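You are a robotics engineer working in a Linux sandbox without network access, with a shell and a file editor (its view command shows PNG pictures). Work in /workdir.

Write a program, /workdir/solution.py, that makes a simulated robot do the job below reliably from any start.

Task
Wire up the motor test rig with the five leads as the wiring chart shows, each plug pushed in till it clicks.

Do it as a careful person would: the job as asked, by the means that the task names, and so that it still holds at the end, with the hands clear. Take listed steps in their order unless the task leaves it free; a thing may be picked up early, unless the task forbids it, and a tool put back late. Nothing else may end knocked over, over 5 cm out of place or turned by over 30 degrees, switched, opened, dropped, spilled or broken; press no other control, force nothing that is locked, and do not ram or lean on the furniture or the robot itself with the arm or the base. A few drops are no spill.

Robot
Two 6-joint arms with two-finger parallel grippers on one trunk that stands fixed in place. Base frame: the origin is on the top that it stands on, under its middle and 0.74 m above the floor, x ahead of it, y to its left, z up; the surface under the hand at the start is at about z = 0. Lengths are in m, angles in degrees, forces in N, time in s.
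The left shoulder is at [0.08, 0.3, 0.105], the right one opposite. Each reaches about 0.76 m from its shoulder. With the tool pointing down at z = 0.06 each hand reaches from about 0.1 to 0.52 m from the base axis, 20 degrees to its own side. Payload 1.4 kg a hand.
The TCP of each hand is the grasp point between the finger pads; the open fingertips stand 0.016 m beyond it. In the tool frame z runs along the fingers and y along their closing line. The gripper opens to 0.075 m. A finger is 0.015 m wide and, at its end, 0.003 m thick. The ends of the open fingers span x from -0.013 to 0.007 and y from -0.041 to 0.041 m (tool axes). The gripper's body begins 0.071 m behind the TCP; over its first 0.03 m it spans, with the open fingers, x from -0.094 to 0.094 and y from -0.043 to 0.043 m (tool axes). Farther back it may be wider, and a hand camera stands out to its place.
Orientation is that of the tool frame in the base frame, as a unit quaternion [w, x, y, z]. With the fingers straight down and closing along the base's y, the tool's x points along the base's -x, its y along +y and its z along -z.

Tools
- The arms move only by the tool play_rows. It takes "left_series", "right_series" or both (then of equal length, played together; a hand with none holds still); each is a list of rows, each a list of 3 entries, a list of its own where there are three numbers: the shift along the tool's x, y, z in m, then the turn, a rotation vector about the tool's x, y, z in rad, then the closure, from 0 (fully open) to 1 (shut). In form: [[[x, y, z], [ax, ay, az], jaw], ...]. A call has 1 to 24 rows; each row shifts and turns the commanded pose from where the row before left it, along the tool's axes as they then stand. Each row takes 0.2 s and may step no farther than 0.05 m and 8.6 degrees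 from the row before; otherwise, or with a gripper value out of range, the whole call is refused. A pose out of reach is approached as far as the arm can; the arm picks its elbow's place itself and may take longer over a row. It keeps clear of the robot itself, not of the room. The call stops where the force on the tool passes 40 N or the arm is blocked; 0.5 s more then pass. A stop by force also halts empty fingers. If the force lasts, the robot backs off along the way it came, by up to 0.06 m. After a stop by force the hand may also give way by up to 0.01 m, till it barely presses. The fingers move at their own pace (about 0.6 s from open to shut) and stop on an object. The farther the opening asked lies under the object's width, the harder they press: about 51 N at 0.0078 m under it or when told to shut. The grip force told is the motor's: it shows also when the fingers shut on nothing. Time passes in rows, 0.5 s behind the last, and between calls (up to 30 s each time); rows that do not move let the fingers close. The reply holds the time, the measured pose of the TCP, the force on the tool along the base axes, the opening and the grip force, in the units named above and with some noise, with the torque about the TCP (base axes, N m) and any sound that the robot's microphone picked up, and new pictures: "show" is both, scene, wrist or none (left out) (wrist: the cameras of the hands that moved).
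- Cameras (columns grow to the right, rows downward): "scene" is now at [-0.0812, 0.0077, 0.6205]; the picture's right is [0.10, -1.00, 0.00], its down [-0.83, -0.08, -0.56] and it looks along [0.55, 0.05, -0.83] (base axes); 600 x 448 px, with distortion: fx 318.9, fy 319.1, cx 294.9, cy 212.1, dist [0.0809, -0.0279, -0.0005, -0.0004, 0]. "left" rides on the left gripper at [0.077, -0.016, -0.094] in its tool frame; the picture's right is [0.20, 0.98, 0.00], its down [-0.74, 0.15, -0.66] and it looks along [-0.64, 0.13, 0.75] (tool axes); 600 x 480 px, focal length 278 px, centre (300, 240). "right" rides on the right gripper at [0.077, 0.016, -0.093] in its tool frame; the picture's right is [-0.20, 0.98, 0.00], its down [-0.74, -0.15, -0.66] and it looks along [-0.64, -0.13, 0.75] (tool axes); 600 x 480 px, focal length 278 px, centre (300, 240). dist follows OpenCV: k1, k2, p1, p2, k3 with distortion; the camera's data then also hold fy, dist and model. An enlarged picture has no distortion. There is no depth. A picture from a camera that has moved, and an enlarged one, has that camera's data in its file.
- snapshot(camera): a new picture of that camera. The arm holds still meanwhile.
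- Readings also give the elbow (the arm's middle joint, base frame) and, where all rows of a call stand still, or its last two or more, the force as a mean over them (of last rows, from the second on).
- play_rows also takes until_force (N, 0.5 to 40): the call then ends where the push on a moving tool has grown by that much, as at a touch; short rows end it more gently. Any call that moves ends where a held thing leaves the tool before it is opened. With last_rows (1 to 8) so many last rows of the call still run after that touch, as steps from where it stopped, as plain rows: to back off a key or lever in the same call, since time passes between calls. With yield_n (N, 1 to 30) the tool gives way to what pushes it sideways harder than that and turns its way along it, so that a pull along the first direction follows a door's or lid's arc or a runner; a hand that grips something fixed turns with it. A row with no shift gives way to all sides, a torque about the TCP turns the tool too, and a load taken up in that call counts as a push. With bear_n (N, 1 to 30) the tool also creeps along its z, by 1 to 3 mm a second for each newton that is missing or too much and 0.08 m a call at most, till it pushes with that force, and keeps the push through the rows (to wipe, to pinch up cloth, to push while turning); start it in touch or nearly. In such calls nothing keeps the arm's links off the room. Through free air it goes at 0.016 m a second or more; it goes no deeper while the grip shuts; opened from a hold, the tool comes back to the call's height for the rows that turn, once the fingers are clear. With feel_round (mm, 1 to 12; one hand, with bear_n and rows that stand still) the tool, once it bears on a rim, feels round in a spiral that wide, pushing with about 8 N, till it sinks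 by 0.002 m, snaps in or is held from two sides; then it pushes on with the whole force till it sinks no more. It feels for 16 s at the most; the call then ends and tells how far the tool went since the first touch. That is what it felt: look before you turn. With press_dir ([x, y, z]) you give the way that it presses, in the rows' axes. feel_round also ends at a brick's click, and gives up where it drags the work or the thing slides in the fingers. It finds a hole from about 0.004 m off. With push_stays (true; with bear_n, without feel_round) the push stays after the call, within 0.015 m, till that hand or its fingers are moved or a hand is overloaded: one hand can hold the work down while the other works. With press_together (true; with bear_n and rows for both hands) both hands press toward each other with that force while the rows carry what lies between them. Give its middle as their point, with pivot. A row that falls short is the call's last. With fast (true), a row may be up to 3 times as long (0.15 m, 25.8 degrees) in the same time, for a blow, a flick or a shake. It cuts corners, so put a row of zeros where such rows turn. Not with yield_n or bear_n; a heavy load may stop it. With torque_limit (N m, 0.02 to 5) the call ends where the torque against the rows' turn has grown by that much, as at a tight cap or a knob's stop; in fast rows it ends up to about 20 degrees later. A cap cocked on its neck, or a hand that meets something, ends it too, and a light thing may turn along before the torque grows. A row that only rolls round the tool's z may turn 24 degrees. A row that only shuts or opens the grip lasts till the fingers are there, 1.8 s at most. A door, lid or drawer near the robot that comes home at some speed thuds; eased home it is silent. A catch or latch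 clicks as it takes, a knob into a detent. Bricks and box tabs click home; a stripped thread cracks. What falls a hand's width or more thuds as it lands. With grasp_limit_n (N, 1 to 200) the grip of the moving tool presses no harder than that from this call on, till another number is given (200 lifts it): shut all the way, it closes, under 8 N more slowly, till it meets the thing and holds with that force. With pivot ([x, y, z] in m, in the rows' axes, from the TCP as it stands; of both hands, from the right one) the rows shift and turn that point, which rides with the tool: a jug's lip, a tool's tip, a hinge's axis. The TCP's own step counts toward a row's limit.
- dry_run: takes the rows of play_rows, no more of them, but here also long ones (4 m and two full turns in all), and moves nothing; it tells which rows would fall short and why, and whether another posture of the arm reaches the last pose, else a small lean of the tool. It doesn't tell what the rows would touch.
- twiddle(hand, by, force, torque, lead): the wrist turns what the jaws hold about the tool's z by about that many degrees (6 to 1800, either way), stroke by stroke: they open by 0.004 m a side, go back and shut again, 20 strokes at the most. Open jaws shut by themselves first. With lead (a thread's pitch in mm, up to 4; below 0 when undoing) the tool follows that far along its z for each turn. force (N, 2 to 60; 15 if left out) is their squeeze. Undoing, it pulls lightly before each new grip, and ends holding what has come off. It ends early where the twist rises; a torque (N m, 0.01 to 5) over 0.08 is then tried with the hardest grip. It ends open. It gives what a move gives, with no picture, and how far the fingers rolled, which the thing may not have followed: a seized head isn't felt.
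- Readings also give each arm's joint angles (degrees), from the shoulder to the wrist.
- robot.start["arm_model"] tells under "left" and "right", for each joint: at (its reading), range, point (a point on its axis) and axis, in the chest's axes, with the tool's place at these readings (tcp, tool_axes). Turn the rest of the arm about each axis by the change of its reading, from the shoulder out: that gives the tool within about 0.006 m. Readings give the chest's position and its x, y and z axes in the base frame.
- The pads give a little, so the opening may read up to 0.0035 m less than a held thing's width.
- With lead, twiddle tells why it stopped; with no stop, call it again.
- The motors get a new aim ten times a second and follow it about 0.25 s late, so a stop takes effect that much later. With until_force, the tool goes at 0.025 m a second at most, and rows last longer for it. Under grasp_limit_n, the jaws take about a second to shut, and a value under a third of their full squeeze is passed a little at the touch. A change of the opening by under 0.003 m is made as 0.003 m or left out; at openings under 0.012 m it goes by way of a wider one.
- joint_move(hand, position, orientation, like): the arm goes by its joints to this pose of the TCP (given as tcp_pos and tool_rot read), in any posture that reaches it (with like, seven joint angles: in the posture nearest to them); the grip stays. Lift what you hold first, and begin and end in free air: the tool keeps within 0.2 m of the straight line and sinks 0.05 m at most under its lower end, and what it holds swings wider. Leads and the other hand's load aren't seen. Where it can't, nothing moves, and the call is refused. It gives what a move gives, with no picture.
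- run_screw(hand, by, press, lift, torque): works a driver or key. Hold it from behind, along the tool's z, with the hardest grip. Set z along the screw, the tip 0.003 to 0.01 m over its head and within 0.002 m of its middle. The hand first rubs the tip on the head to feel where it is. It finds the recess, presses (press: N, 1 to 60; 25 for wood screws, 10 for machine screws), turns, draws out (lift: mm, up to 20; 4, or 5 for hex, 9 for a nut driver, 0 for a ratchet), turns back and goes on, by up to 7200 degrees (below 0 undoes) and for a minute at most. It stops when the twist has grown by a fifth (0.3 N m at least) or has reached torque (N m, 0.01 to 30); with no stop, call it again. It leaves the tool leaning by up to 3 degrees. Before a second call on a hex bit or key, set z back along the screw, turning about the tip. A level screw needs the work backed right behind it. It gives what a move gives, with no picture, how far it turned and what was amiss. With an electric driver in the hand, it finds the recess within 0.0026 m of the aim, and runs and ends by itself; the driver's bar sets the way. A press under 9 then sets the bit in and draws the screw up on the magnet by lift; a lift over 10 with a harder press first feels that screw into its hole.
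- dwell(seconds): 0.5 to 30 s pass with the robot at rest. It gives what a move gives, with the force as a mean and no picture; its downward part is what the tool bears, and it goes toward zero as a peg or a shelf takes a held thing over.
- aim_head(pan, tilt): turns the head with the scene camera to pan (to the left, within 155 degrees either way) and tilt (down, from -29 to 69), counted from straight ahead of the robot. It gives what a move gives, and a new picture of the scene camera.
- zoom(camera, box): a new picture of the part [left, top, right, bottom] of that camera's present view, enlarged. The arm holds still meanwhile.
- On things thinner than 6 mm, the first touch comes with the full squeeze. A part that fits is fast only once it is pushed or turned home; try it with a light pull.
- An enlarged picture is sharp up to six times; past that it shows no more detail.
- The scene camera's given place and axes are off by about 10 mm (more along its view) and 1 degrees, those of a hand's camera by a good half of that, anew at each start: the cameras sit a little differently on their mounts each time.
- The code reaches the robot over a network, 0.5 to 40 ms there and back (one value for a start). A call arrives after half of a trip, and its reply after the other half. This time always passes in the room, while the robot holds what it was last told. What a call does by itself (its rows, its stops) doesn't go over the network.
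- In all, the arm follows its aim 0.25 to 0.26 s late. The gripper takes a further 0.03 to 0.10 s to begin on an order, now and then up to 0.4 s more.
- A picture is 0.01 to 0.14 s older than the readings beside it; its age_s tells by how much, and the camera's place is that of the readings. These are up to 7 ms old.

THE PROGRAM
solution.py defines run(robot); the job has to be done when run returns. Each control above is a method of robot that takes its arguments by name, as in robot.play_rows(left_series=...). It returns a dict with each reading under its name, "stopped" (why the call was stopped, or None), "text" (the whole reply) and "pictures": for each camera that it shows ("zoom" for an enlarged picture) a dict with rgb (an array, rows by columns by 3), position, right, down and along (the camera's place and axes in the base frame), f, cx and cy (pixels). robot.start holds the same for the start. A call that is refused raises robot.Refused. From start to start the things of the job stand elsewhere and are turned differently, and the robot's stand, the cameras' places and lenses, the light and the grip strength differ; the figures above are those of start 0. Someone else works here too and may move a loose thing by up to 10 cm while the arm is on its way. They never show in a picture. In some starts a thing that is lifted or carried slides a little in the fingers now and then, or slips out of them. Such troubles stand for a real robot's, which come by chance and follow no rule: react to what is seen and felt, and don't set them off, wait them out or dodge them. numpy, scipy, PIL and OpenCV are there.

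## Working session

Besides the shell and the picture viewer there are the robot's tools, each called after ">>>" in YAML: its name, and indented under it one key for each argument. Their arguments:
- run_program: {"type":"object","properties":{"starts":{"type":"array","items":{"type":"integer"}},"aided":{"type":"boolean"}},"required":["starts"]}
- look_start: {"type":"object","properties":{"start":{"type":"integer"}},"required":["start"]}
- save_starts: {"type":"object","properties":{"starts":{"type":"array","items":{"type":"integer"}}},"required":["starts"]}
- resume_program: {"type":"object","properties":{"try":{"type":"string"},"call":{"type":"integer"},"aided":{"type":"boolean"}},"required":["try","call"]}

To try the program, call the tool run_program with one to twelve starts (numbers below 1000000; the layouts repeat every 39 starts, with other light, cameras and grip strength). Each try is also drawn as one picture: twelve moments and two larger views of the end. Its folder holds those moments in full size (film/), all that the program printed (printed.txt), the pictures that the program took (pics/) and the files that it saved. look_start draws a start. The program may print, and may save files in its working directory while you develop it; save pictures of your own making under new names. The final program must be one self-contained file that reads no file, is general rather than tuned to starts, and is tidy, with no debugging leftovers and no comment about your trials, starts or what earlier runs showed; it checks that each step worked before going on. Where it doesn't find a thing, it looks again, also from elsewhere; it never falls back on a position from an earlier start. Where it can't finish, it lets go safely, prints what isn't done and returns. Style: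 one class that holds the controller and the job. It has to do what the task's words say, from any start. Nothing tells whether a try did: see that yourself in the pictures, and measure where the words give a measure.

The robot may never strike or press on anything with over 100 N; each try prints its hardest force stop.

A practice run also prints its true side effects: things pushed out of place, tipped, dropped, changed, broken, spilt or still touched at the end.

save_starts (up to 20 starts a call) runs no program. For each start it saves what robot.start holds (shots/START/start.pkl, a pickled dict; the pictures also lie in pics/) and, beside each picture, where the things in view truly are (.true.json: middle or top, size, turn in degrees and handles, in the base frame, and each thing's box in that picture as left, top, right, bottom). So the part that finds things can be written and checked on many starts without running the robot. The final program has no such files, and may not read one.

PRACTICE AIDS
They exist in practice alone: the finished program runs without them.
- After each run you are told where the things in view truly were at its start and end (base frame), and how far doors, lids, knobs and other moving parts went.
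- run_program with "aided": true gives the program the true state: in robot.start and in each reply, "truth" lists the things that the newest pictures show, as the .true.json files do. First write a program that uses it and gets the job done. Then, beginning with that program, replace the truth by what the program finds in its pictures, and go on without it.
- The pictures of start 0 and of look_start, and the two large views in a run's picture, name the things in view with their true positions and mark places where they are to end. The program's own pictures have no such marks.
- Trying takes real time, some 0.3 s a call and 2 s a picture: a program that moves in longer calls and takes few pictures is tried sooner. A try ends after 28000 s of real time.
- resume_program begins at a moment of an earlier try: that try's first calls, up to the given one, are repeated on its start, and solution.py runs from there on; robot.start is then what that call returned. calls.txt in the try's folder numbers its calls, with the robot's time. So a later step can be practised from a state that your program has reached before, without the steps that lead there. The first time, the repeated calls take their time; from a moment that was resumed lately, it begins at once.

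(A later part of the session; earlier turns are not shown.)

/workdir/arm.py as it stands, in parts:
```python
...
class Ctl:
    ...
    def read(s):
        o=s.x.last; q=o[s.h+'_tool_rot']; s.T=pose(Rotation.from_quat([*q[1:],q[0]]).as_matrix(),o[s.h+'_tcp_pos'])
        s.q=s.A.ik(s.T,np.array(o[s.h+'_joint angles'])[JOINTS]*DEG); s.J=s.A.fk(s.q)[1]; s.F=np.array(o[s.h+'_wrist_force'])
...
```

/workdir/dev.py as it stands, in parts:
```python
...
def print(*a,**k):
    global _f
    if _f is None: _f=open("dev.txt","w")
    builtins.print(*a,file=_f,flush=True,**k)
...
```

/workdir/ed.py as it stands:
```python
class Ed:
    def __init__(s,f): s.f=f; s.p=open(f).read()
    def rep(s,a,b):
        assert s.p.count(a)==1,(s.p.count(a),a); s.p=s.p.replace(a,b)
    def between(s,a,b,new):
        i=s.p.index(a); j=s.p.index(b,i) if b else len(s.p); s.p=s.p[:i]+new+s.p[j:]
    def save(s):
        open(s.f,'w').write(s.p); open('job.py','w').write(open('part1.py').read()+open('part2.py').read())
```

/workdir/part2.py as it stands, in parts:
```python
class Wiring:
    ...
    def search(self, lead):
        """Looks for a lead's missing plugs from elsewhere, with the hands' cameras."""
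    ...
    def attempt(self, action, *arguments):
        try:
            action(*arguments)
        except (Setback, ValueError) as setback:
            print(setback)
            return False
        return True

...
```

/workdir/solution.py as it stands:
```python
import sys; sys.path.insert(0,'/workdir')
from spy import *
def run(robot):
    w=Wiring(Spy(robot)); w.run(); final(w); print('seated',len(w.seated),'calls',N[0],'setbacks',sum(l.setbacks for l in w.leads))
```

>>> run_program:
  starts: [169,170,171,172,173,174,175,176,177,178,179,180]
  aided: true

```text
start 169: the program ran to its end; ended at 527 s after 505 calls; force stops 0; side effects: none; picture: runs/059_start169/film.png
truly, at the start (base frame, m): yellow lead middle [0.237, 0.295, 0.003]; yellow plug middle [0.336, 0.285, 0.006], turned -111.0 degrees; yellow plug middle [0.318, 0.236, 0.006], turned -111.0 degrees; orange lead middle [0.228, 0.136, 0.003]; orange plug middle [0.309, 0.184, 0.006], turned -78.0 degrees; orange plug middle [0.333, 0.135, 0.006], turned -76.0 degrees; white lead middle [0.201, 0.104, 0.004]; white plug middle [0.302, 0.092, 0.005], turned -110.0 degrees; white plug middle [0.281, 0.045, 0.005], turned -114.0 degrees; blue lead middle [0.166, -0.019, 0.003]; blue plug middle [0.264, 0.001, 0.006], turned -93.0 degrees; blue plug middle [0.261, -0.05, 0.006], turned -93.0 degrees; red lead middle [0.175, -0.163, 0.003]; red plug middle [0.269, -0.129, 0.006], turned -86.0 degrees; red plug middle [0.273, -0.181, 0.006], turned -86.0 degrees; scrap tray middle [0.357, -0.37, 0.015], turned -90.0 degrees
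truly, at the end (base frame, m): yellow lead middle [0.29, 0.233, 0.018]; yellow plug middle [0.384, 0.285, 0.036], turned -90.0 degrees; yellow plug middle [0.384, 0.182, 0.036], turned -90.0 degrees; orange lead middle [0.315, -0.013, 0.031]; orange plug middle [0.384, -0.122, 0.036], turned -91.0 degrees; orange plug middle [0.384, 0.093, 0.036], turned -90.0 degrees; white lead middle [0.29, 0.017, 0.017]; white plug middle [0.384, 0.06, 0.036], turned -90.0 degrees; white plug middle [0.384, -0.032, 0.036], turned -90.0 degrees; blue lead middle [0.303, 0.041, 0.024]; blue plug middle [0.384, 0.149, 0.036], turned -89.0 degrees; blue plug middle [0.384, -0.066, 0.036], turned -91.0 degrees; red lead middle [0.309, 0.01, 0.034]; red plug middle [0.384, -0.094, 0.036], turned -90.0 degrees; red plug middle [0.384, 0.121, 0.036], turned -89.0 degrees; wheel nut middle [0.347, -0.55, 0.094], turned -90.0 degrees
seated 10 calls 505 setbacks 0

start 170: the program ran to its end; ended at 484 s after 453 calls; force stops 0; side effects: none; picture: runs/059_start170/film.png
truly, at the start (base frame, m): yellow lead middle [0.253, 0.315, 0.003]; yellow plug middle [0.35, 0.289, 0.006], turned -120.0 degrees; yellow plug middle [0.324, 0.244, 0.006], turned -119.0 degrees; orange lead middle [0.206, 0.1, 0.003]; orange plug middle [0.295, 0.142, 0.006], turned -79.0 degrees; orange plug middle [0.305, 0.091, 0.006], turned -79.0 degrees; white lead middle [0.184, 0.005, 0.003]; white plug middle [0.277, 0.044, 0.005], turned -82.0 degrees; white plug middle [0.283, -0.007, 0.005], turned -85.0 degrees; blue lead middle [0.147, -0.086, 0.003]; blue plug middle [0.238, -0.066, 0.006], turned -92.0 degrees; blue plug middle [0.248, -0.101, 0.006], turned -88.0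 degrees; red lead middle [0.279, -0.282, 0.003]; red plug middle [0.353, -0.216, 0.006], turned -63.0 degrees; red plug middle [0.376, -0.262, 0.006], turned -63.0 degrees; scrap tray middle [0.357, -0.42, 0.015], turned -90.0 degrees
truly, at the end (base frame, m): yellow lead middle [0.29, 0.184, 0.018]; yellow plug middle [0.384, 0.235, 0.036], turned -90.0 degrees; yellow plug middle [0.384, 0.132, 0.036], turned -90.0 degrees; orange lead middle [0.315, -0.063, 0.028]; orange plug middle [0.384, -0.172, 0.036], turned -90.0 degrees; orange plug middle [0.384, 0.043, 0.036], turned -90.0 degrees; white lead middle [0.29, -0.033, 0.018]; white plug middle [0.384, 0.01, 0.036], turned -90.0 degrees; white plug middle [0.384, -0.082, 0.036], turned -90.0 degrees; blue lead middle [0.305, -0.008, 0.018]; blue plug middle [0.384, 0.099, 0.036], turned -90.0 degrees; blue plug middle [0.384, -0.116, 0.036], turned -91.0 degrees; red lead middle [0.309, -0.041, 0.035]; red plug middle [0.384, -0.144, 0.036], turned -90.0 degrees; red plug middle [0.384, 0.071, 0.036], turned -90.0 degrees; wheel nut middle [0.347, -0.6, 0.094], turned -90.0 degrees
seated 10 calls 453 setbacks 1

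start 171: the program ran to its end; ended at 536 s after 532 calls; force stops 0; side effects: none; picture: runs/059_start171/film.png
truly, at the start (base frame, m): yellow lead middle [0.244, 0.207, 0.003]; yellow plug middle [0.307, 0.284, 0.006], turned -54.0 degrees; yellow plug middle [0.337, 0.242, 0.006], turned -54.0 degrees; orange lead middle [0.221, 0.112, 0.003]; orange plug middle [0.321, 0.119, 0.006], turned -100.0 degrees; orange plug middle [0.311, 0.068, 0.006], turned -100.0 degrees; white lead middle [0.236, 0.006, 0.004]; white plug middle [0.337, 0.02, 0.005], turned -114.0 degrees; white plug middle [0.315, -0.028, 0.005], turned -114.0 degrees; blue lead middle [0.148, -0.028, 0.004]; blue plug middle [0.245, -0.002, 0.006], turned -90.0 degrees; blue plug middle [0.245, -0.055, 0.006], turned -90.0 degrees; red lead middle [0.177, -0.165, 0.003]; red plug middle [0.261, -0.11, 0.006], turned -72.0 degrees; red plug middle [0.277, -0.16, 0.006], turned -72.0 degrees; scrap tray middle [0.357, -0.42, 0.015], turned -90.0 degrees
truly, at the end (base frame, m): yellow lead middle [0.29, 0.184, 0.019]; yellow plug middle [0.384, 0.235, 0.036], turned -90.0 degrees; yellow plug middle [0.384, 0.132, 0.036], turned -90.0 degrees; orange lead middle [0.312, -0.064, 0.031]; orange plug middle [0.384, -0.172, 0.036], turned -91.0 degrees; orange plug middle [0.384, 0.043, 0.036], turned -90.0 degrees; white lead middle [0.296, -0.058, 0.019]; white plug middle [0.384, 0.01, 0.036], turned -90.0 degrees; white plug middle [0.384, -0.082, 0.036], turned -91.0 degrees; blue lead middle [0.305, -0.008, 0.018]; blue plug middle [0.384, 0.099, 0.036], turned -89.0 degrees; blue plug middle [0.384, -0.116, 0.036], turned -90.0 degrees; red lead middle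 [0.303, -0.036, 0.024]; red plug middle [0.384, 0.071, 0.036], turned -90.0 degrees; red plug middle [0.384, -0.144, 0.036], turned -90.0 degrees; wheel nut middle [0.347, -0.6, 0.094], turned -90.0 degrees
seated 10 calls 532 setbacks 1

start 172: the program ran to its end; ended at 445 s after 436 calls; force stops 0; side effects: none; picture: runs/059_start172/film.png
truly, at the start (base frame, m): yellow lead middle [0.255, 0.292, 0.003]; yellow plug middle [0.354, 0.288, 0.006], turned -107.0 degrees; yellow plug middle [0.339, 0.238, 0.006], turned -107.0 degrees; orange lead middle [0.251, 0.107, 0.003]; orange plug middle [0.325, 0.173, 0.006], turned -63.0 degrees; orange plug middle [0.348, 0.126, 0.006], turned -63.0 degrees; white lead middle [0.23, -0.03, 0.003]; white plug middle [0.316, 0.022, 0.005], turned -74.0 degrees; white plug middle [0.33, -0.028, 0.005], turned -74.0 degrees; blue lead middle [0.173, -0.086, 0.004]; blue plug middle [0.271, -0.089, 0.006], turned -107.0 degrees; blue plug middle [0.26, -0.14, 0.006], turned -109.0 degrees; red lead middle [0.238, -0.26, 0.003]; red plug middle [0.319, -0.202, 0.006], turned -69.0 degrees; red plug middle [0.338, -0.25, 0.006], turned -69.0 degrees; scrap tray middle [0.357, -0.42, 0.015], turned -90.0 degrees
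truly, at the end (base frame, m): yellow lead middle [0.29, 0.184, 0.018]; yellow plug middle [0.384, 0.235, 0.036], turned -90.0 degrees; yellow plug middle [0.384, 0.132, 0.036], turned -90.0 degrees; orange lead middle [0.321, -0.064, 0.033]; orange plug middle [0.383, -0.171, 0.036], turned -94.0 degrees; orange plug middle [0.384, 0.043, 0.036], turned -90.0 degrees; white lead middle [0.29, -0.031, 0.018]; white plug middle [0.384, 0.01, 0.036], turned -90.0 degrees; white plug middle [0.384, -0.082, 0.036], turned -90.0 degrees; blue lead middle [0.303, -0.009, 0.024]; blue plug middle [0.384, 0.099, 0.036], turned -90.0 degrees; blue plug middle [0.384, -0.116, 0.036], turned -91.0 degrees; red lead middle [0.309, -0.04, 0.032]; red plug middle [0.384, -0.144, 0.036], turned -90.0 degrees; red plug middle [0.384, 0.071, 0.036], turned -89.0 degrees; wheel nut middle [0.347, -0.6, 0.094], turned -90.0 degrees
seated 10 calls 436 setbacks 0

start 173: the program ran to its end; ended at 520 s after 507 calls; force stops 0; side effects: none; picture: runs/059_start173/film.png
truly, at the start (base frame, m): yellow lead middle [0.19, 0.272, 0.003]; yellow plug middle [0.287, 0.245, 0.006], turned -120.0 degrees; yellow plug middle [0.261, 0.201, 0.006], turned -120.0 degrees; orange lead middle [0.206, 0.114, 0.005]; orange plug middle [0.291, 0.151, 0.006], turned -86.0 degrees; orange plug middle [0.311, 0.106, 0.006], turned -83.0 degrees; white lead middle [0.222, 0.082, 0.003]; white plug middle [0.316, 0.046, 0.005], turned -126.0 degrees; white plug middle [0.285, 0.004, 0.005], turned -125.0 degrees; blue lead middle [0.239, -0.088, 0.003]; blue plug middle [0.338, -0.073, 0.006], turned -96.0 degrees; blue plug middle [0.333, -0.124, 0.006], turned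 -96.0 degrees; red lead middle [0.242, -0.254, 0.003]; red plug middle [0.341, -0.239, 0.006], turned -97.0 degrees; red plug middle [0.335, -0.291, 0.006], turned -97.0 degrees; scrap tray middle [0.357, -0.42, 0.015], turned -90.0 degrees
truly, at the end (base frame, m): yellow lead middle [0.29, 0.183, 0.018]; yellow plug middle [0.384, 0.235, 0.036], turned -90.0 degrees; yellow plug middle [0.384, 0.132, 0.036], turned -90.0 degrees; orange lead middle [0.314, -0.063, 0.029]; orange plug middle [0.383, -0.172, 0.036], turned -90.0 degrees; orange plug middle [0.384, 0.043, 0.036], turned -90.0 degrees; white lead middle [0.29, -0.029, 0.018]; white plug middle [0.384, 0.01, 0.036], turned -90.0 degrees; white plug middle [0.384, -0.082, 0.036], turned -90.0 degrees; blue lead middle [0.324, -0.014, 0.023]; blue plug middle [0.383, 0.099, 0.035], turned -89.0 degrees; blue plug middle [0.384, -0.116, 0.036], turned -91.0 degrees; red lead middle [0.309, -0.04, 0.033]; red plug middle [0.384, -0.144, 0.036], turned -90.0 degrees; red plug middle [0.384, 0.071, 0.036], turned -90.0 degrees; wheel nut middle [0.347, -0.6, 0.094], turned -90.0 degrees
seated 10 calls 507 setbacks 1

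start 174: the program ran to its end; ended at 480 s after 467 calls; force stops 0; side effects: none; picture: runs/059_start174/film.png
truly, at the start (base frame, m): yellow lead middle [0.168, 0.169, 0.004]; yellow plug middle [0.256, 0.229, 0.006], turned -67.0 degrees; yellow plug middle [0.262, 0.174, 0.006], turned -68.0 degrees; orange lead middle [0.201, 0.104, 0.004]; orange plug middle [0.3, 0.104, 0.006], turned -104.0 degrees; orange plug middle [0.288, 0.054, 0.006], turned -105.0 degrees; white lead middle [0.188, -0.031, 0.003]; white plug middle [0.277, 0.015, 0.005], turned -77.0 degrees; white plug middle [0.289, -0.036, 0.005], turned -78.0 degrees; blue lead middle [0.166, -0.113, 0.003]; blue plug middle [0.262, -0.082, 0.006], turned -87.0 degrees; blue plug middle [0.263, -0.134, 0.006], turned -88.0 degrees; red lead middle [0.279, -0.253, 0.003]; red plug middle [0.377, -0.233, 0.006], turned -94.0 degrees; red plug middle [0.374, -0.285, 0.006], turned -94.0 degrees; scrap tray middle [0.307, -0.42, 0.015], turned -90.0 degrees
truly, at the end (base frame, m): yellow lead middle [0.24, 0.183, 0.018]; yellow plug middle [0.334, 0.235, 0.036], turned -90.0 degrees; yellow plug middle [0.334, 0.132, 0.036], turned -90.0 degrees; orange lead middle [0.264, -0.063, 0.031]; orange plug middle [0.333, -0.172, 0.036], turned -90.0 degrees; orange plug middle [0.334, 0.043, 0.036], turned -90.0 degrees; white lead middle [0.24, -0.035, 0.017]; white plug middle [0.334, 0.01, 0.036], turned -90.0 degrees; white plug middle [0.334, -0.082, 0.036], turned -90.0 degrees; blue lead middle [0.253, -0.009, 0.024]; blue plug middle [0.334, 0.099, 0.036], turned -89.0 degrees; blue plug middle [0.334, -0.116, 0.036], turned -91.0 degrees; red lead middle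 [0.258, -0.04, 0.034]; red plug middle [0.334, -0.144, 0.036], turned -90.0 degrees; red plug middle [0.334, 0.071, 0.036], turned -90.0 degrees; wheel nut middle [0.297, -0.6, 0.094], turned -90.0 degrees
seated 10 calls 467 setbacks 0

start 175: the program ran to its end; ended at 539 s after 487 calls; force stops 0; side effects: none; picture: runs/059_start175/film.png
truly, at the start (base frame, m): yellow lead middle [0.191, 0.192, 0.003]; yellow plug middle [0.29, 0.18, 0.006], turned -112.0 degrees; yellow plug middle [0.271, 0.131, 0.006], turned -112.0 degrees; orange lead middle [0.244, 0.064, 0.003]; orange plug middle [0.336, 0.102, 0.006], turned -82.0 degrees; orange plug middle [0.343, 0.051, 0.006], turned -83.0 degrees; white lead middle [0.214, 0.012, 0.004]; white plug middle [0.313, 0.011, 0.005], turned -107.0 degrees; white plug middle [0.299, -0.048, 0.005], turned -114.0 degrees; blue lead middle [0.226, -0.091, 0.003]; blue plug middle [0.326, -0.09, 0.006], turned -104.0 degrees; blue plug middle [0.313, -0.14, 0.006], turned -104.0 degrees; red lead middle [0.236, -0.334, 0.003]; red plug middle [0.307, -0.264, 0.006], turned -60.0 degrees; red plug middle [0.333, -0.309, 0.006], turned -60.0 degrees; scrap tray middle [0.357, -0.47, 0.015], turned -90.0 degrees
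truly, at the end (base frame, m): yellow lead middle [0.29, 0.134, 0.018]; yellow plug middle [0.384, 0.185, 0.036], turned -90.0 degrees; yellow plug middle [0.384, 0.082, 0.036], turned -90.0 degrees; orange lead middle [0.319, -0.111, 0.026]; orange plug middle [0.383, -0.222, 0.036], turned -91.0 degrees; orange plug middle [0.384, -0.007, 0.036], turned -89.0 degrees; white lead middle [0.296, -0.095, 0.024]; white plug middle [0.384, -0.132, 0.036], turned -90.0 degrees; white plug middle [0.384, -0.04, 0.036], turned -90.0 degrees; blue lead middle [0.305, -0.059, 0.018]; blue plug middle [0.384, 0.049, 0.036], turned -90.0 degrees; blue plug middle [0.384, -0.166, 0.036], turned -91.0 degrees; red lead middle [0.309, -0.09, 0.031]; red plug middle [0.384, -0.194, 0.036], turned -90.0 degrees; red plug middle [0.384, 0.021, 0.036], turned -89.0 degrees; wheel nut middle [0.347, -0.65, 0.094], turned -90.0 degrees
seated 10 calls 487 setbacks 2

start 176: the program ran to its end; ended at 502 s after 485 calls; force stops 0; side effects: none; picture: runs/059_start176/film.png
truly, at the start (base frame, m): yellow lead middle [0.188, 0.093, 0.003]; yellow plug middle [0.282, 0.126, 0.006], turned -86.0 degrees; yellow plug middle [0.286, 0.074, 0.006], turned -86.0 degrees; orange lead middle [0.259, 0.083, 0.004]; orange plug middle [0.358, 0.112, 0.006], turned -97.0 degrees; orange plug middle [0.351, 0.06, 0.006], turned -97.0 degrees; white lead middle [0.215, -0.054, 0.003]; white plug middle [0.315, -0.043, 0.005], turned -99.0 degrees; white plug middle [0.307, -0.094, 0.005], turned -99.0 degrees; blue lead middle [0.248, -0.18, 0.003]; blue plug middle [0.345, -0.157, 0.006], turned -91.0 degrees; blue plug middle [0.344, -0.208, 0.006], turned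 -91.0 degrees; red lead middle [0.218, -0.305, 0.003]; red plug middle [0.312, -0.269, 0.006], turned -85.0 degrees; red plug middle [0.317, -0.321, 0.006], turned -85.0 degrees; scrap tray middle [0.357, -0.47, 0.015], turned -90.0 degrees
truly, at the end (base frame, m): yellow lead middle [0.29, 0.134, 0.018]; yellow plug middle [0.384, 0.185, 0.036], turned -90.0 degrees; yellow plug middle [0.384, 0.082, 0.036], turned -90.0 degrees; orange lead middle [0.317, -0.116, 0.026]; orange plug middle [0.384, -0.222, 0.036], turned -89.0 degrees; orange plug middle [0.384, -0.007, 0.036], turned -90.0 degrees; white lead middle [0.29, -0.082, 0.018]; white plug middle [0.384, -0.04, 0.036], turned -90.0 degrees; white plug middle [0.384, -0.132, 0.036], turned -90.0 degrees; blue lead middle [0.319, -0.059, 0.025]; blue plug middle [0.384, -0.166, 0.036], turned -91.0 degrees; blue plug middle [0.384, 0.049, 0.036], turned -90.0 degrees; red lead middle [0.307, -0.089, 0.034]; red plug middle [0.384, -0.194, 0.036], turned -90.0 degrees; red plug middle [0.384, 0.021, 0.036], turned -89.0 degrees; scrap tray middle [0.357, -0.47, 0.015], turned -90.0 degrees
seated 10 calls 485 setbacks 1

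start 177: the program ran to its end; ended at 440 s after 437 calls; force stops 0; side effects: none; picture: runs/059_start177/film.png
truly, at the start (base frame, m): yellow lead middle [0.258, 0.253, 0.003]; yellow plug middle [0.351, 0.29, 0.006], turned -84.0 degrees; yellow plug middle [0.357, 0.238, 0.006], turned -84.0 degrees; orange lead middle [0.206, 0.175, 0.003]; orange plug middle [0.304, 0.191, 0.006], turned -96.0 degrees; orange plug middle [0.299, 0.139, 0.006], turned -96.0 degrees; white lead middle [0.253, 0.071, 0.003]; white plug middle [0.351, 0.09, 0.005], turned -94.0 degrees; white plug middle [0.347, 0.038, 0.005], turned -94.0 degrees; blue lead middle [0.191, 0.013, 0.003]; blue plug middle [0.299, -0.018, 0.006], turned -114.0 degrees; blue plug middle [0.256, -0.038, 0.006], turned -105.0 degrees; red lead middle [0.204, -0.089, 0.003]; red plug middle [0.298, -0.122, 0.006], turned -121.0 degrees; red plug middle [0.268, -0.165, 0.006], turned -125.0 degrees; scrap tray middle [0.357, -0.37, 0.015], turned -90.0 degrees
truly, at the end (base frame, m): yellow lead middle [0.29, 0.234, 0.018]; yellow plug middle [0.384, 0.285, 0.036], turned -90.0 degrees; yellow plug middle [0.384, 0.182, 0.035], turned -90.0 degrees; orange lead middle [0.314, -0.013, 0.031]; orange plug middle [0.384, -0.122, 0.036], turned -90.0 degrees; orange plug middle [0.384, 0.093, 0.036], turned -90.0 degrees; white lead middle [0.29, 0.014, 0.017]; white plug middle [0.384, 0.06, 0.036], turned -90.0 degrees; white plug middle [0.384, -0.032, 0.036], turned -90.0 degrees; blue lead middle [0.303, 0.04, 0.024]; blue plug middle [0.384, 0.149, 0.036], turned -89.0 degrees; blue plug middle [0.384, -0.066, 0.036], turned -91.0 degrees; red lead middle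 [0.309, 0.01, 0.035]; red plug middle [0.384, -0.094, 0.036], turned -90.0 degrees; red plug middle [0.384, 0.121, 0.036], turned -90.0 degrees; wheel nut middle [0.347, -0.55, 0.094], turned -90.0 degrees
seated 10 calls 437 setbacks 1

start 178: the program ran to its end; ended at 441 s after 432 calls; force stops 0; side effects: none; picture: runs/059_start178/film.png
truly, at the start (base frame, m): yellow lead middle [0.225, 0.207, 0.003]; yellow plug middle [0.322, 0.23, 0.006], turned -91.0 degrees; yellow plug middle [0.322, 0.178, 0.006], turned -91.0 degrees; orange lead middle [0.208, 0.128, 0.003]; orange plug middle [0.324, 0.134, 0.006], turned -94.0 degrees; orange plug middle [0.279, 0.081, 0.006], turned -100.0 degrees; white lead middle [0.234, 0.032, 0.003]; white plug middle [0.333, 0.034, 0.005], turned -102.0 degrees; white plug middle [0.323, -0.016, 0.005], turned -104.0 degrees; blue lead middle [0.216, -0.126, 0.003]; blue plug middle [0.314, -0.107, 0.006], turned -94.0 degrees; blue plug middle [0.311, -0.158, 0.006], turned -94.0 degrees; red lead middle [0.2, -0.28, 0.003]; red plug middle [0.272, -0.21, 0.006], turned -61.0 degrees; red plug middle [0.297, -0.256, 0.006], turned -61.0 degrees; scrap tray middle [0.357, -0.42, 0.015], turned -90.0 degrees
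truly, at the end (base frame, m): yellow lead middle [0.29, 0.184, 0.018]; yellow plug middle [0.384, 0.235, 0.036], turned -90.0 degrees; yellow plug middle [0.384, 0.132, 0.036], turned -90.0 degrees; orange lead middle [0.314, -0.063, 0.029]; orange plug middle [0.384, -0.172, 0.036], turned -90.0 degrees; orange plug middle [0.384, 0.043, 0.036], turned -90.0 degrees; white lead middle [0.29, -0.035, 0.017]; white plug middle [0.384, 0.01, 0.036], turned -90.0 degrees; white plug middle [0.384, -0.082, 0.036], turned -90.0 degrees; blue lead middle [0.329, -0.008, 0.032]; blue plug middle [0.384, -0.116, 0.036], turned -92.0 degrees; blue plug middle [0.383, 0.099, 0.036], turned -88.0 degrees; red lead middle [0.308, -0.039, 0.033]; red plug middle [0.384, -0.144, 0.036], turned -90.0 degrees; red plug middle [0.384, 0.071, 0.036], turned -90.0 degrees; wheel nut middle [0.347, -0.6, 0.094], turned -90.0 degrees
seated 10 calls 432 setbacks 0

start 179: the program ran to its end; ended at 437 s after 415 calls; force stops 0; side effects: none; picture: runs/059_start179/film.png
truly, at the start (base frame, m): yellow lead middle [0.239, 0.126, 0.004]; yellow plug middle [0.325, 0.177, 0.006], turned -73.0 degrees; yellow plug middle [0.335, 0.134, 0.006], turned -72.0 degrees; orange lead middle [0.244, 0.048, 0.005]; orange plug middle [0.333, 0.067, 0.006], turned -97.0 degrees; orange plug middle [0.347, 0.017, 0.006], turned -96.0 degrees; white lead middle [0.241, -0.048, 0.003]; white plug middle [0.342, -0.048, 0.005], turned -106.0 degrees; white plug middle [0.327, -0.099, 0.005], turned -107.0 degrees; blue lead middle [0.21, -0.167, 0.003]; blue plug middle [0.305, -0.2, 0.006], turned -124.0 degrees; blue plug middle [0.275, -0.243, 0.006], turned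 -124.0 degrees; red lead middle [0.307, -0.409, 0.003]; red plug middle [0.377, -0.338, 0.006], turned -60.0 degrees; red plug middle [0.403, -0.383, 0.006], turned -60.0 degrees; scrap tray middle [0.357, -0.52, 0.015], turned -90.0 degrees
truly, at the end (base frame, m): yellow lead middle [0.29, 0.083, 0.018]; yellow plug middle [0.384, 0.135, 0.036], turned -90.0 degrees; yellow plug middle [0.384, 0.032, 0.036], turned -90.0 degrees; orange lead middle [0.315, -0.163, 0.031]; orange plug middle [0.383, -0.272, 0.036], turned -90.0 degrees; orange plug middle [0.384, -0.057, 0.036], turned -90.0 degrees; white lead middle [0.29, -0.134, 0.017]; white plug middle [0.384, -0.09, 0.036], turned -90.0 degrees; white plug middle [0.384, -0.182, 0.036], turned -90.0 degrees; blue lead middle [0.303, -0.109, 0.023]; blue plug middle [0.384, -0.001, 0.036], turned -90.0 degrees; blue plug middle [0.384, -0.216, 0.036], turned -91.0 degrees; red lead middle [0.309, -0.139, 0.034]; red plug middle [0.384, -0.244, 0.036], turned -91.0 degrees; red plug middle [0.384, -0.029, 0.036], turned -89.0 degrees; scrap tray middle [0.357, -0.52, 0.015], turned -90.0 degrees
seated 10 calls 415 setbacks 0

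start 180: the program ran to its end; ended at 426 s after 418 calls; force stops 0; side effects: none; picture: runs/059_start180/film.png
truly, at the start (base frame, m): yellow lead middle [0.196, 0.209, 0.003]; yellow plug middle [0.293, 0.23, 0.006], turned -93.0 degrees; yellow plug middle [0.291, 0.178, 0.006], turned -93.0 degrees; orange lead middle [0.27, 0.149, 0.003]; orange plug middle [0.36, 0.193, 0.006], turned -110.0 degrees; orange plug middle [0.342, 0.145, 0.006], turned -110.0 degrees; white lead middle [0.259, -0.006, 0.003]; white plug middle [0.356, 0.015, 0.005], turned -90.0 degrees; white plug middle [0.356, -0.037, 0.005], turned -90.0 degrees; blue lead middle [0.165, -0.057, 0.003]; blue plug middle [0.265, -0.05, 0.006], turned -101.0 degrees; blue plug middle [0.255, -0.101, 0.006], turned -101.0 degrees; red lead middle [0.197, -0.17, 0.003]; red plug middle [0.297, -0.17, 0.006], turned -105.0 degrees; red plug middle [0.284, -0.22, 0.006], turned -105.0 degrees; scrap tray middle [0.357, -0.42, 0.015], turned -90.0 degrees
truly, at the end (base frame, m): yellow lead middle [0.29, 0.183, 0.018]; yellow plug middle [0.384, 0.235, 0.036], turned -90.0 degrees; yellow plug middle [0.384, 0.132, 0.036], turned -90.0 degrees; orange lead middle [0.328, -0.072, 0.023]; orange plug middle [0.384, -0.172, 0.036], turned -90.0 degrees; orange plug middle [0.384, 0.043, 0.036], turned -90.0 degrees; white lead middle [0.29, -0.029, 0.017]; white plug middle [0.384, 0.01, 0.036], turned -90.0 degrees; white plug middle [0.384, -0.082, 0.036], turned -90.0 degrees; blue lead middle [0.303, -0.009, 0.023]; blue plug middle [0.384, 0.099, 0.036], turned -89.0 degrees; blue plug middle [0.384, -0.116, 0.036], turned -91.0 degrees; red lead middle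 [0.309, -0.04, 0.03]; red plug middle [0.384, -0.144, 0.036], turned -91.0 degrees; red plug middle [0.384, 0.071, 0.036], turned -90.0 degrees; wheel nut middle [0.347, -0.6, 0.094], turned -90.0 degrees
seated 10 calls 418 setbacks 0
```

```bash
cd /workdir; grep -E "PRINT|heard: [^s]" runs/059_*/dev.txt | cut -c1-150 | head -50
```

```text
runs/059_start170/dev.txt: 170 PRINT the hand does not get down to the white plug
runs/059_start171/dev.txt: 477 PRINT the yellow plug does not go into supply OUTPUT
runs/059_start173/dev.txt:  83 PRINT the blue plug sits too far back in the fingers
runs/059_start174/dev.txt: 257 PRINT HOOK yellow (-79,94,30°) namespace(at=array([-0.,  0.]), normal=array([ 0.1, -1. ])) ['(-104,0,-21°)', '(-80,8,-1
runs/059_start175/dev.txt: 226 PRINT the hand does not get down to the white plug
runs/059_start175/dev.txt: 372 PRINT the red plug is not seen between the fingers
runs/059_start176/dev.txt:  38 PRINT the right arm was stopped: stopped in row 6 (right hand): the held thing left the tool; the commanded pose is now
runs/059_start176/dev.txt: 362 PRINT the red plug is not seen between the fingers
runs/059_start177/dev.txt: 225 PRINT the orange plug is not seen between the fingers
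runs/059_start179/dev.txt: 204 PRINT HOOK yellow (-54,162,45°) namespace(at=array([-0. ,  0.1]), normal=array([ 0.3, -1. ])) ['(-40,56,-5°)', '(-64,48
```

```bash
cd /workdir; python3 - <<'E'
from ed import Ed
e=Ed('part2.py')
e.rep("except (Setback, ValueError) as setback:","except (Setback, ValueError, cv2.error) as setback:")
e.save()
E
python3 - <<'E'
import ast,collections,re
src=open('job.py').read(); t=ast.parse(src)
uses=collections.Counter()
for n in ast.walk(t):
    if isinstance(n,ast.Name) and isinstance(n.ctx,ast.Load): uses[n.id]+=1
    if isinstance(n,ast.Attribute) and isinstance(n.ctx,ast.Load): uses[n.attr]+=1
defs=[n.name for n in ast.walk(t) if isinstance(n,(ast.FunctionDef,ast.ClassDef))]
tops=[x.id for n in t.body if isinstance(n,ast.Assign) for tg in n.targets for x in ast.walk(tg) if isinstance(x,ast.Name)]
kw=[k.arg for n in ast.walk(t) if isinstance(n,ast.Call) and getattr(n.func,'id','')=='Record' for k in n.keywords]
print('unused',[d for d in set(defs+tops+kw) if not uses[d]])
for f in ast.walk(t):
    if isinstance(f,ast.FunctionDef):
        loads={n.id for n in ast.walk(f) if isinstance(n,ast.Name) and isinstance(n.ctx,ast.Load)}
        st={n.id for n in ast.walk(f) if isinstance(n,ast.Name) and isinstance(n.ctx,ast.Store)}|{a.arg for a in f.args.args}
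        u=st-loads-{'_','self'}
        if u: print(f.name,u)
print('max line',max(map(len,src.splitlines())),'lines',len(src.splitlines()))
print([l for l in src.splitlines() if re.search(r'open\(|truth|pickle|trial|debug|TODO|start \d|runs/|print\(',l)])
E
cp job.py solution.py; cp job.py tmp/final_candidate_1.py; python3 -c "import solution"; sed -n '/def lift/,/def check_hold/p;/def clear_away/,$p' solution.py
```

```text
unused ['__init__']
max line 130 lines 1642
['            print(setback)', '            print("not plugged in:", ", ".join(self.open_sockets()))']
    def lift(self, arm, plug):
        """Lifts the held plug, drawing it back from the boxes and from under any cord that lies on it."""
        held, nose = arm.held, apply(self.whereabouts(arm, plug), nose_of(arm.held.colour))
        back, rise = np.clip(nose[0] + 0.055, 0, 0.04) * -arm.rig[:3, 0], 0.015 * (nose[2] < 0.025) * UP
        out = overlap(held.end.plug, self.other_cords(held.end.lead), held.grip) * -levelled(plug)[:3, 0]
        for share in (1, 0.6, 0):
            drawn = share * out * (nose[0] < -0.06)
            path = [shift(0.6 * back + drawn + rise) @ arm.tool, shift(back + drawn + 0.055 * UP) @ arm.tool]
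            if not drawn.any() or self.reaches(arm, [self.whereabouts(arm, tool) for tool in path]):
                return self.go(arm, *path, step=0.025)

    def check_hold(self, arm):
    def clear_away(self, arm):
        """Lays down what the hand still holds, and takes the hand out of the way."""
        if arm.held and arm.opening > 2 * MM:
            plug = self.whereabouts(arm, arm.tool @ arm.held.pose)
            if plug[0, 3] > -0.025 and abs(plug[2, 3] - SOCKET_Z) < 0.012:
                self.attempt(self.back_out, arm)
            self.attempt(self.lay_down, arm)
        if arm.held or arm.opening < PLUGS["red"].body[1] or arm.tool[2, 3] < 0.04:
            self.attempt(self.let_go, arm)
        if not self.attempt(self.park, arm):
            self.attempt(self.go, arm, hand_pose(arm.tool[:3, 3] + 0.02 * UP, heading(arm.tool) + np.pi))
            self.attempt(self.park, arm)

    def attempt(self, action, *arguments):
        try:
            action(*arguments)
        except (Setback, ValueError, cv2.error) as setback:
            print(setback)
            return False
        return True

    def unfinished(self):
        return [lead for lead in self.leads if self.open_sockets(lead.colour) and lead.setbacks < 8]

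    def step(self):
        """Does the step that the latest survey calls for."""
        beginnings = self.plan(self.unfinished())
        ends = ([] if self.order[0].unhooks else self.endangered(beginnings)) or self.hooked(self.order[0])
        if ends:
            self.make_way(ends)
        else:
            self.order[0].setbacks += not self.attempt(self.advance, self.order[0])

    def run(self):
        if any(self.attempt(self.prepare, pan) for pan in (0, 8, -8)):
            for _ in range(45):
                if self.attempt(self.survey):
                    if not self.unfinished():
                        break
                    self.attempt(self.step)
                for arm in self.arms:
                    self.clear_away(arm)
        if self.open_sockets():
            print("not plugged in:", ", ".join(self.open_sockets()))


def run(robot):
    Wiring(robot).run()
```

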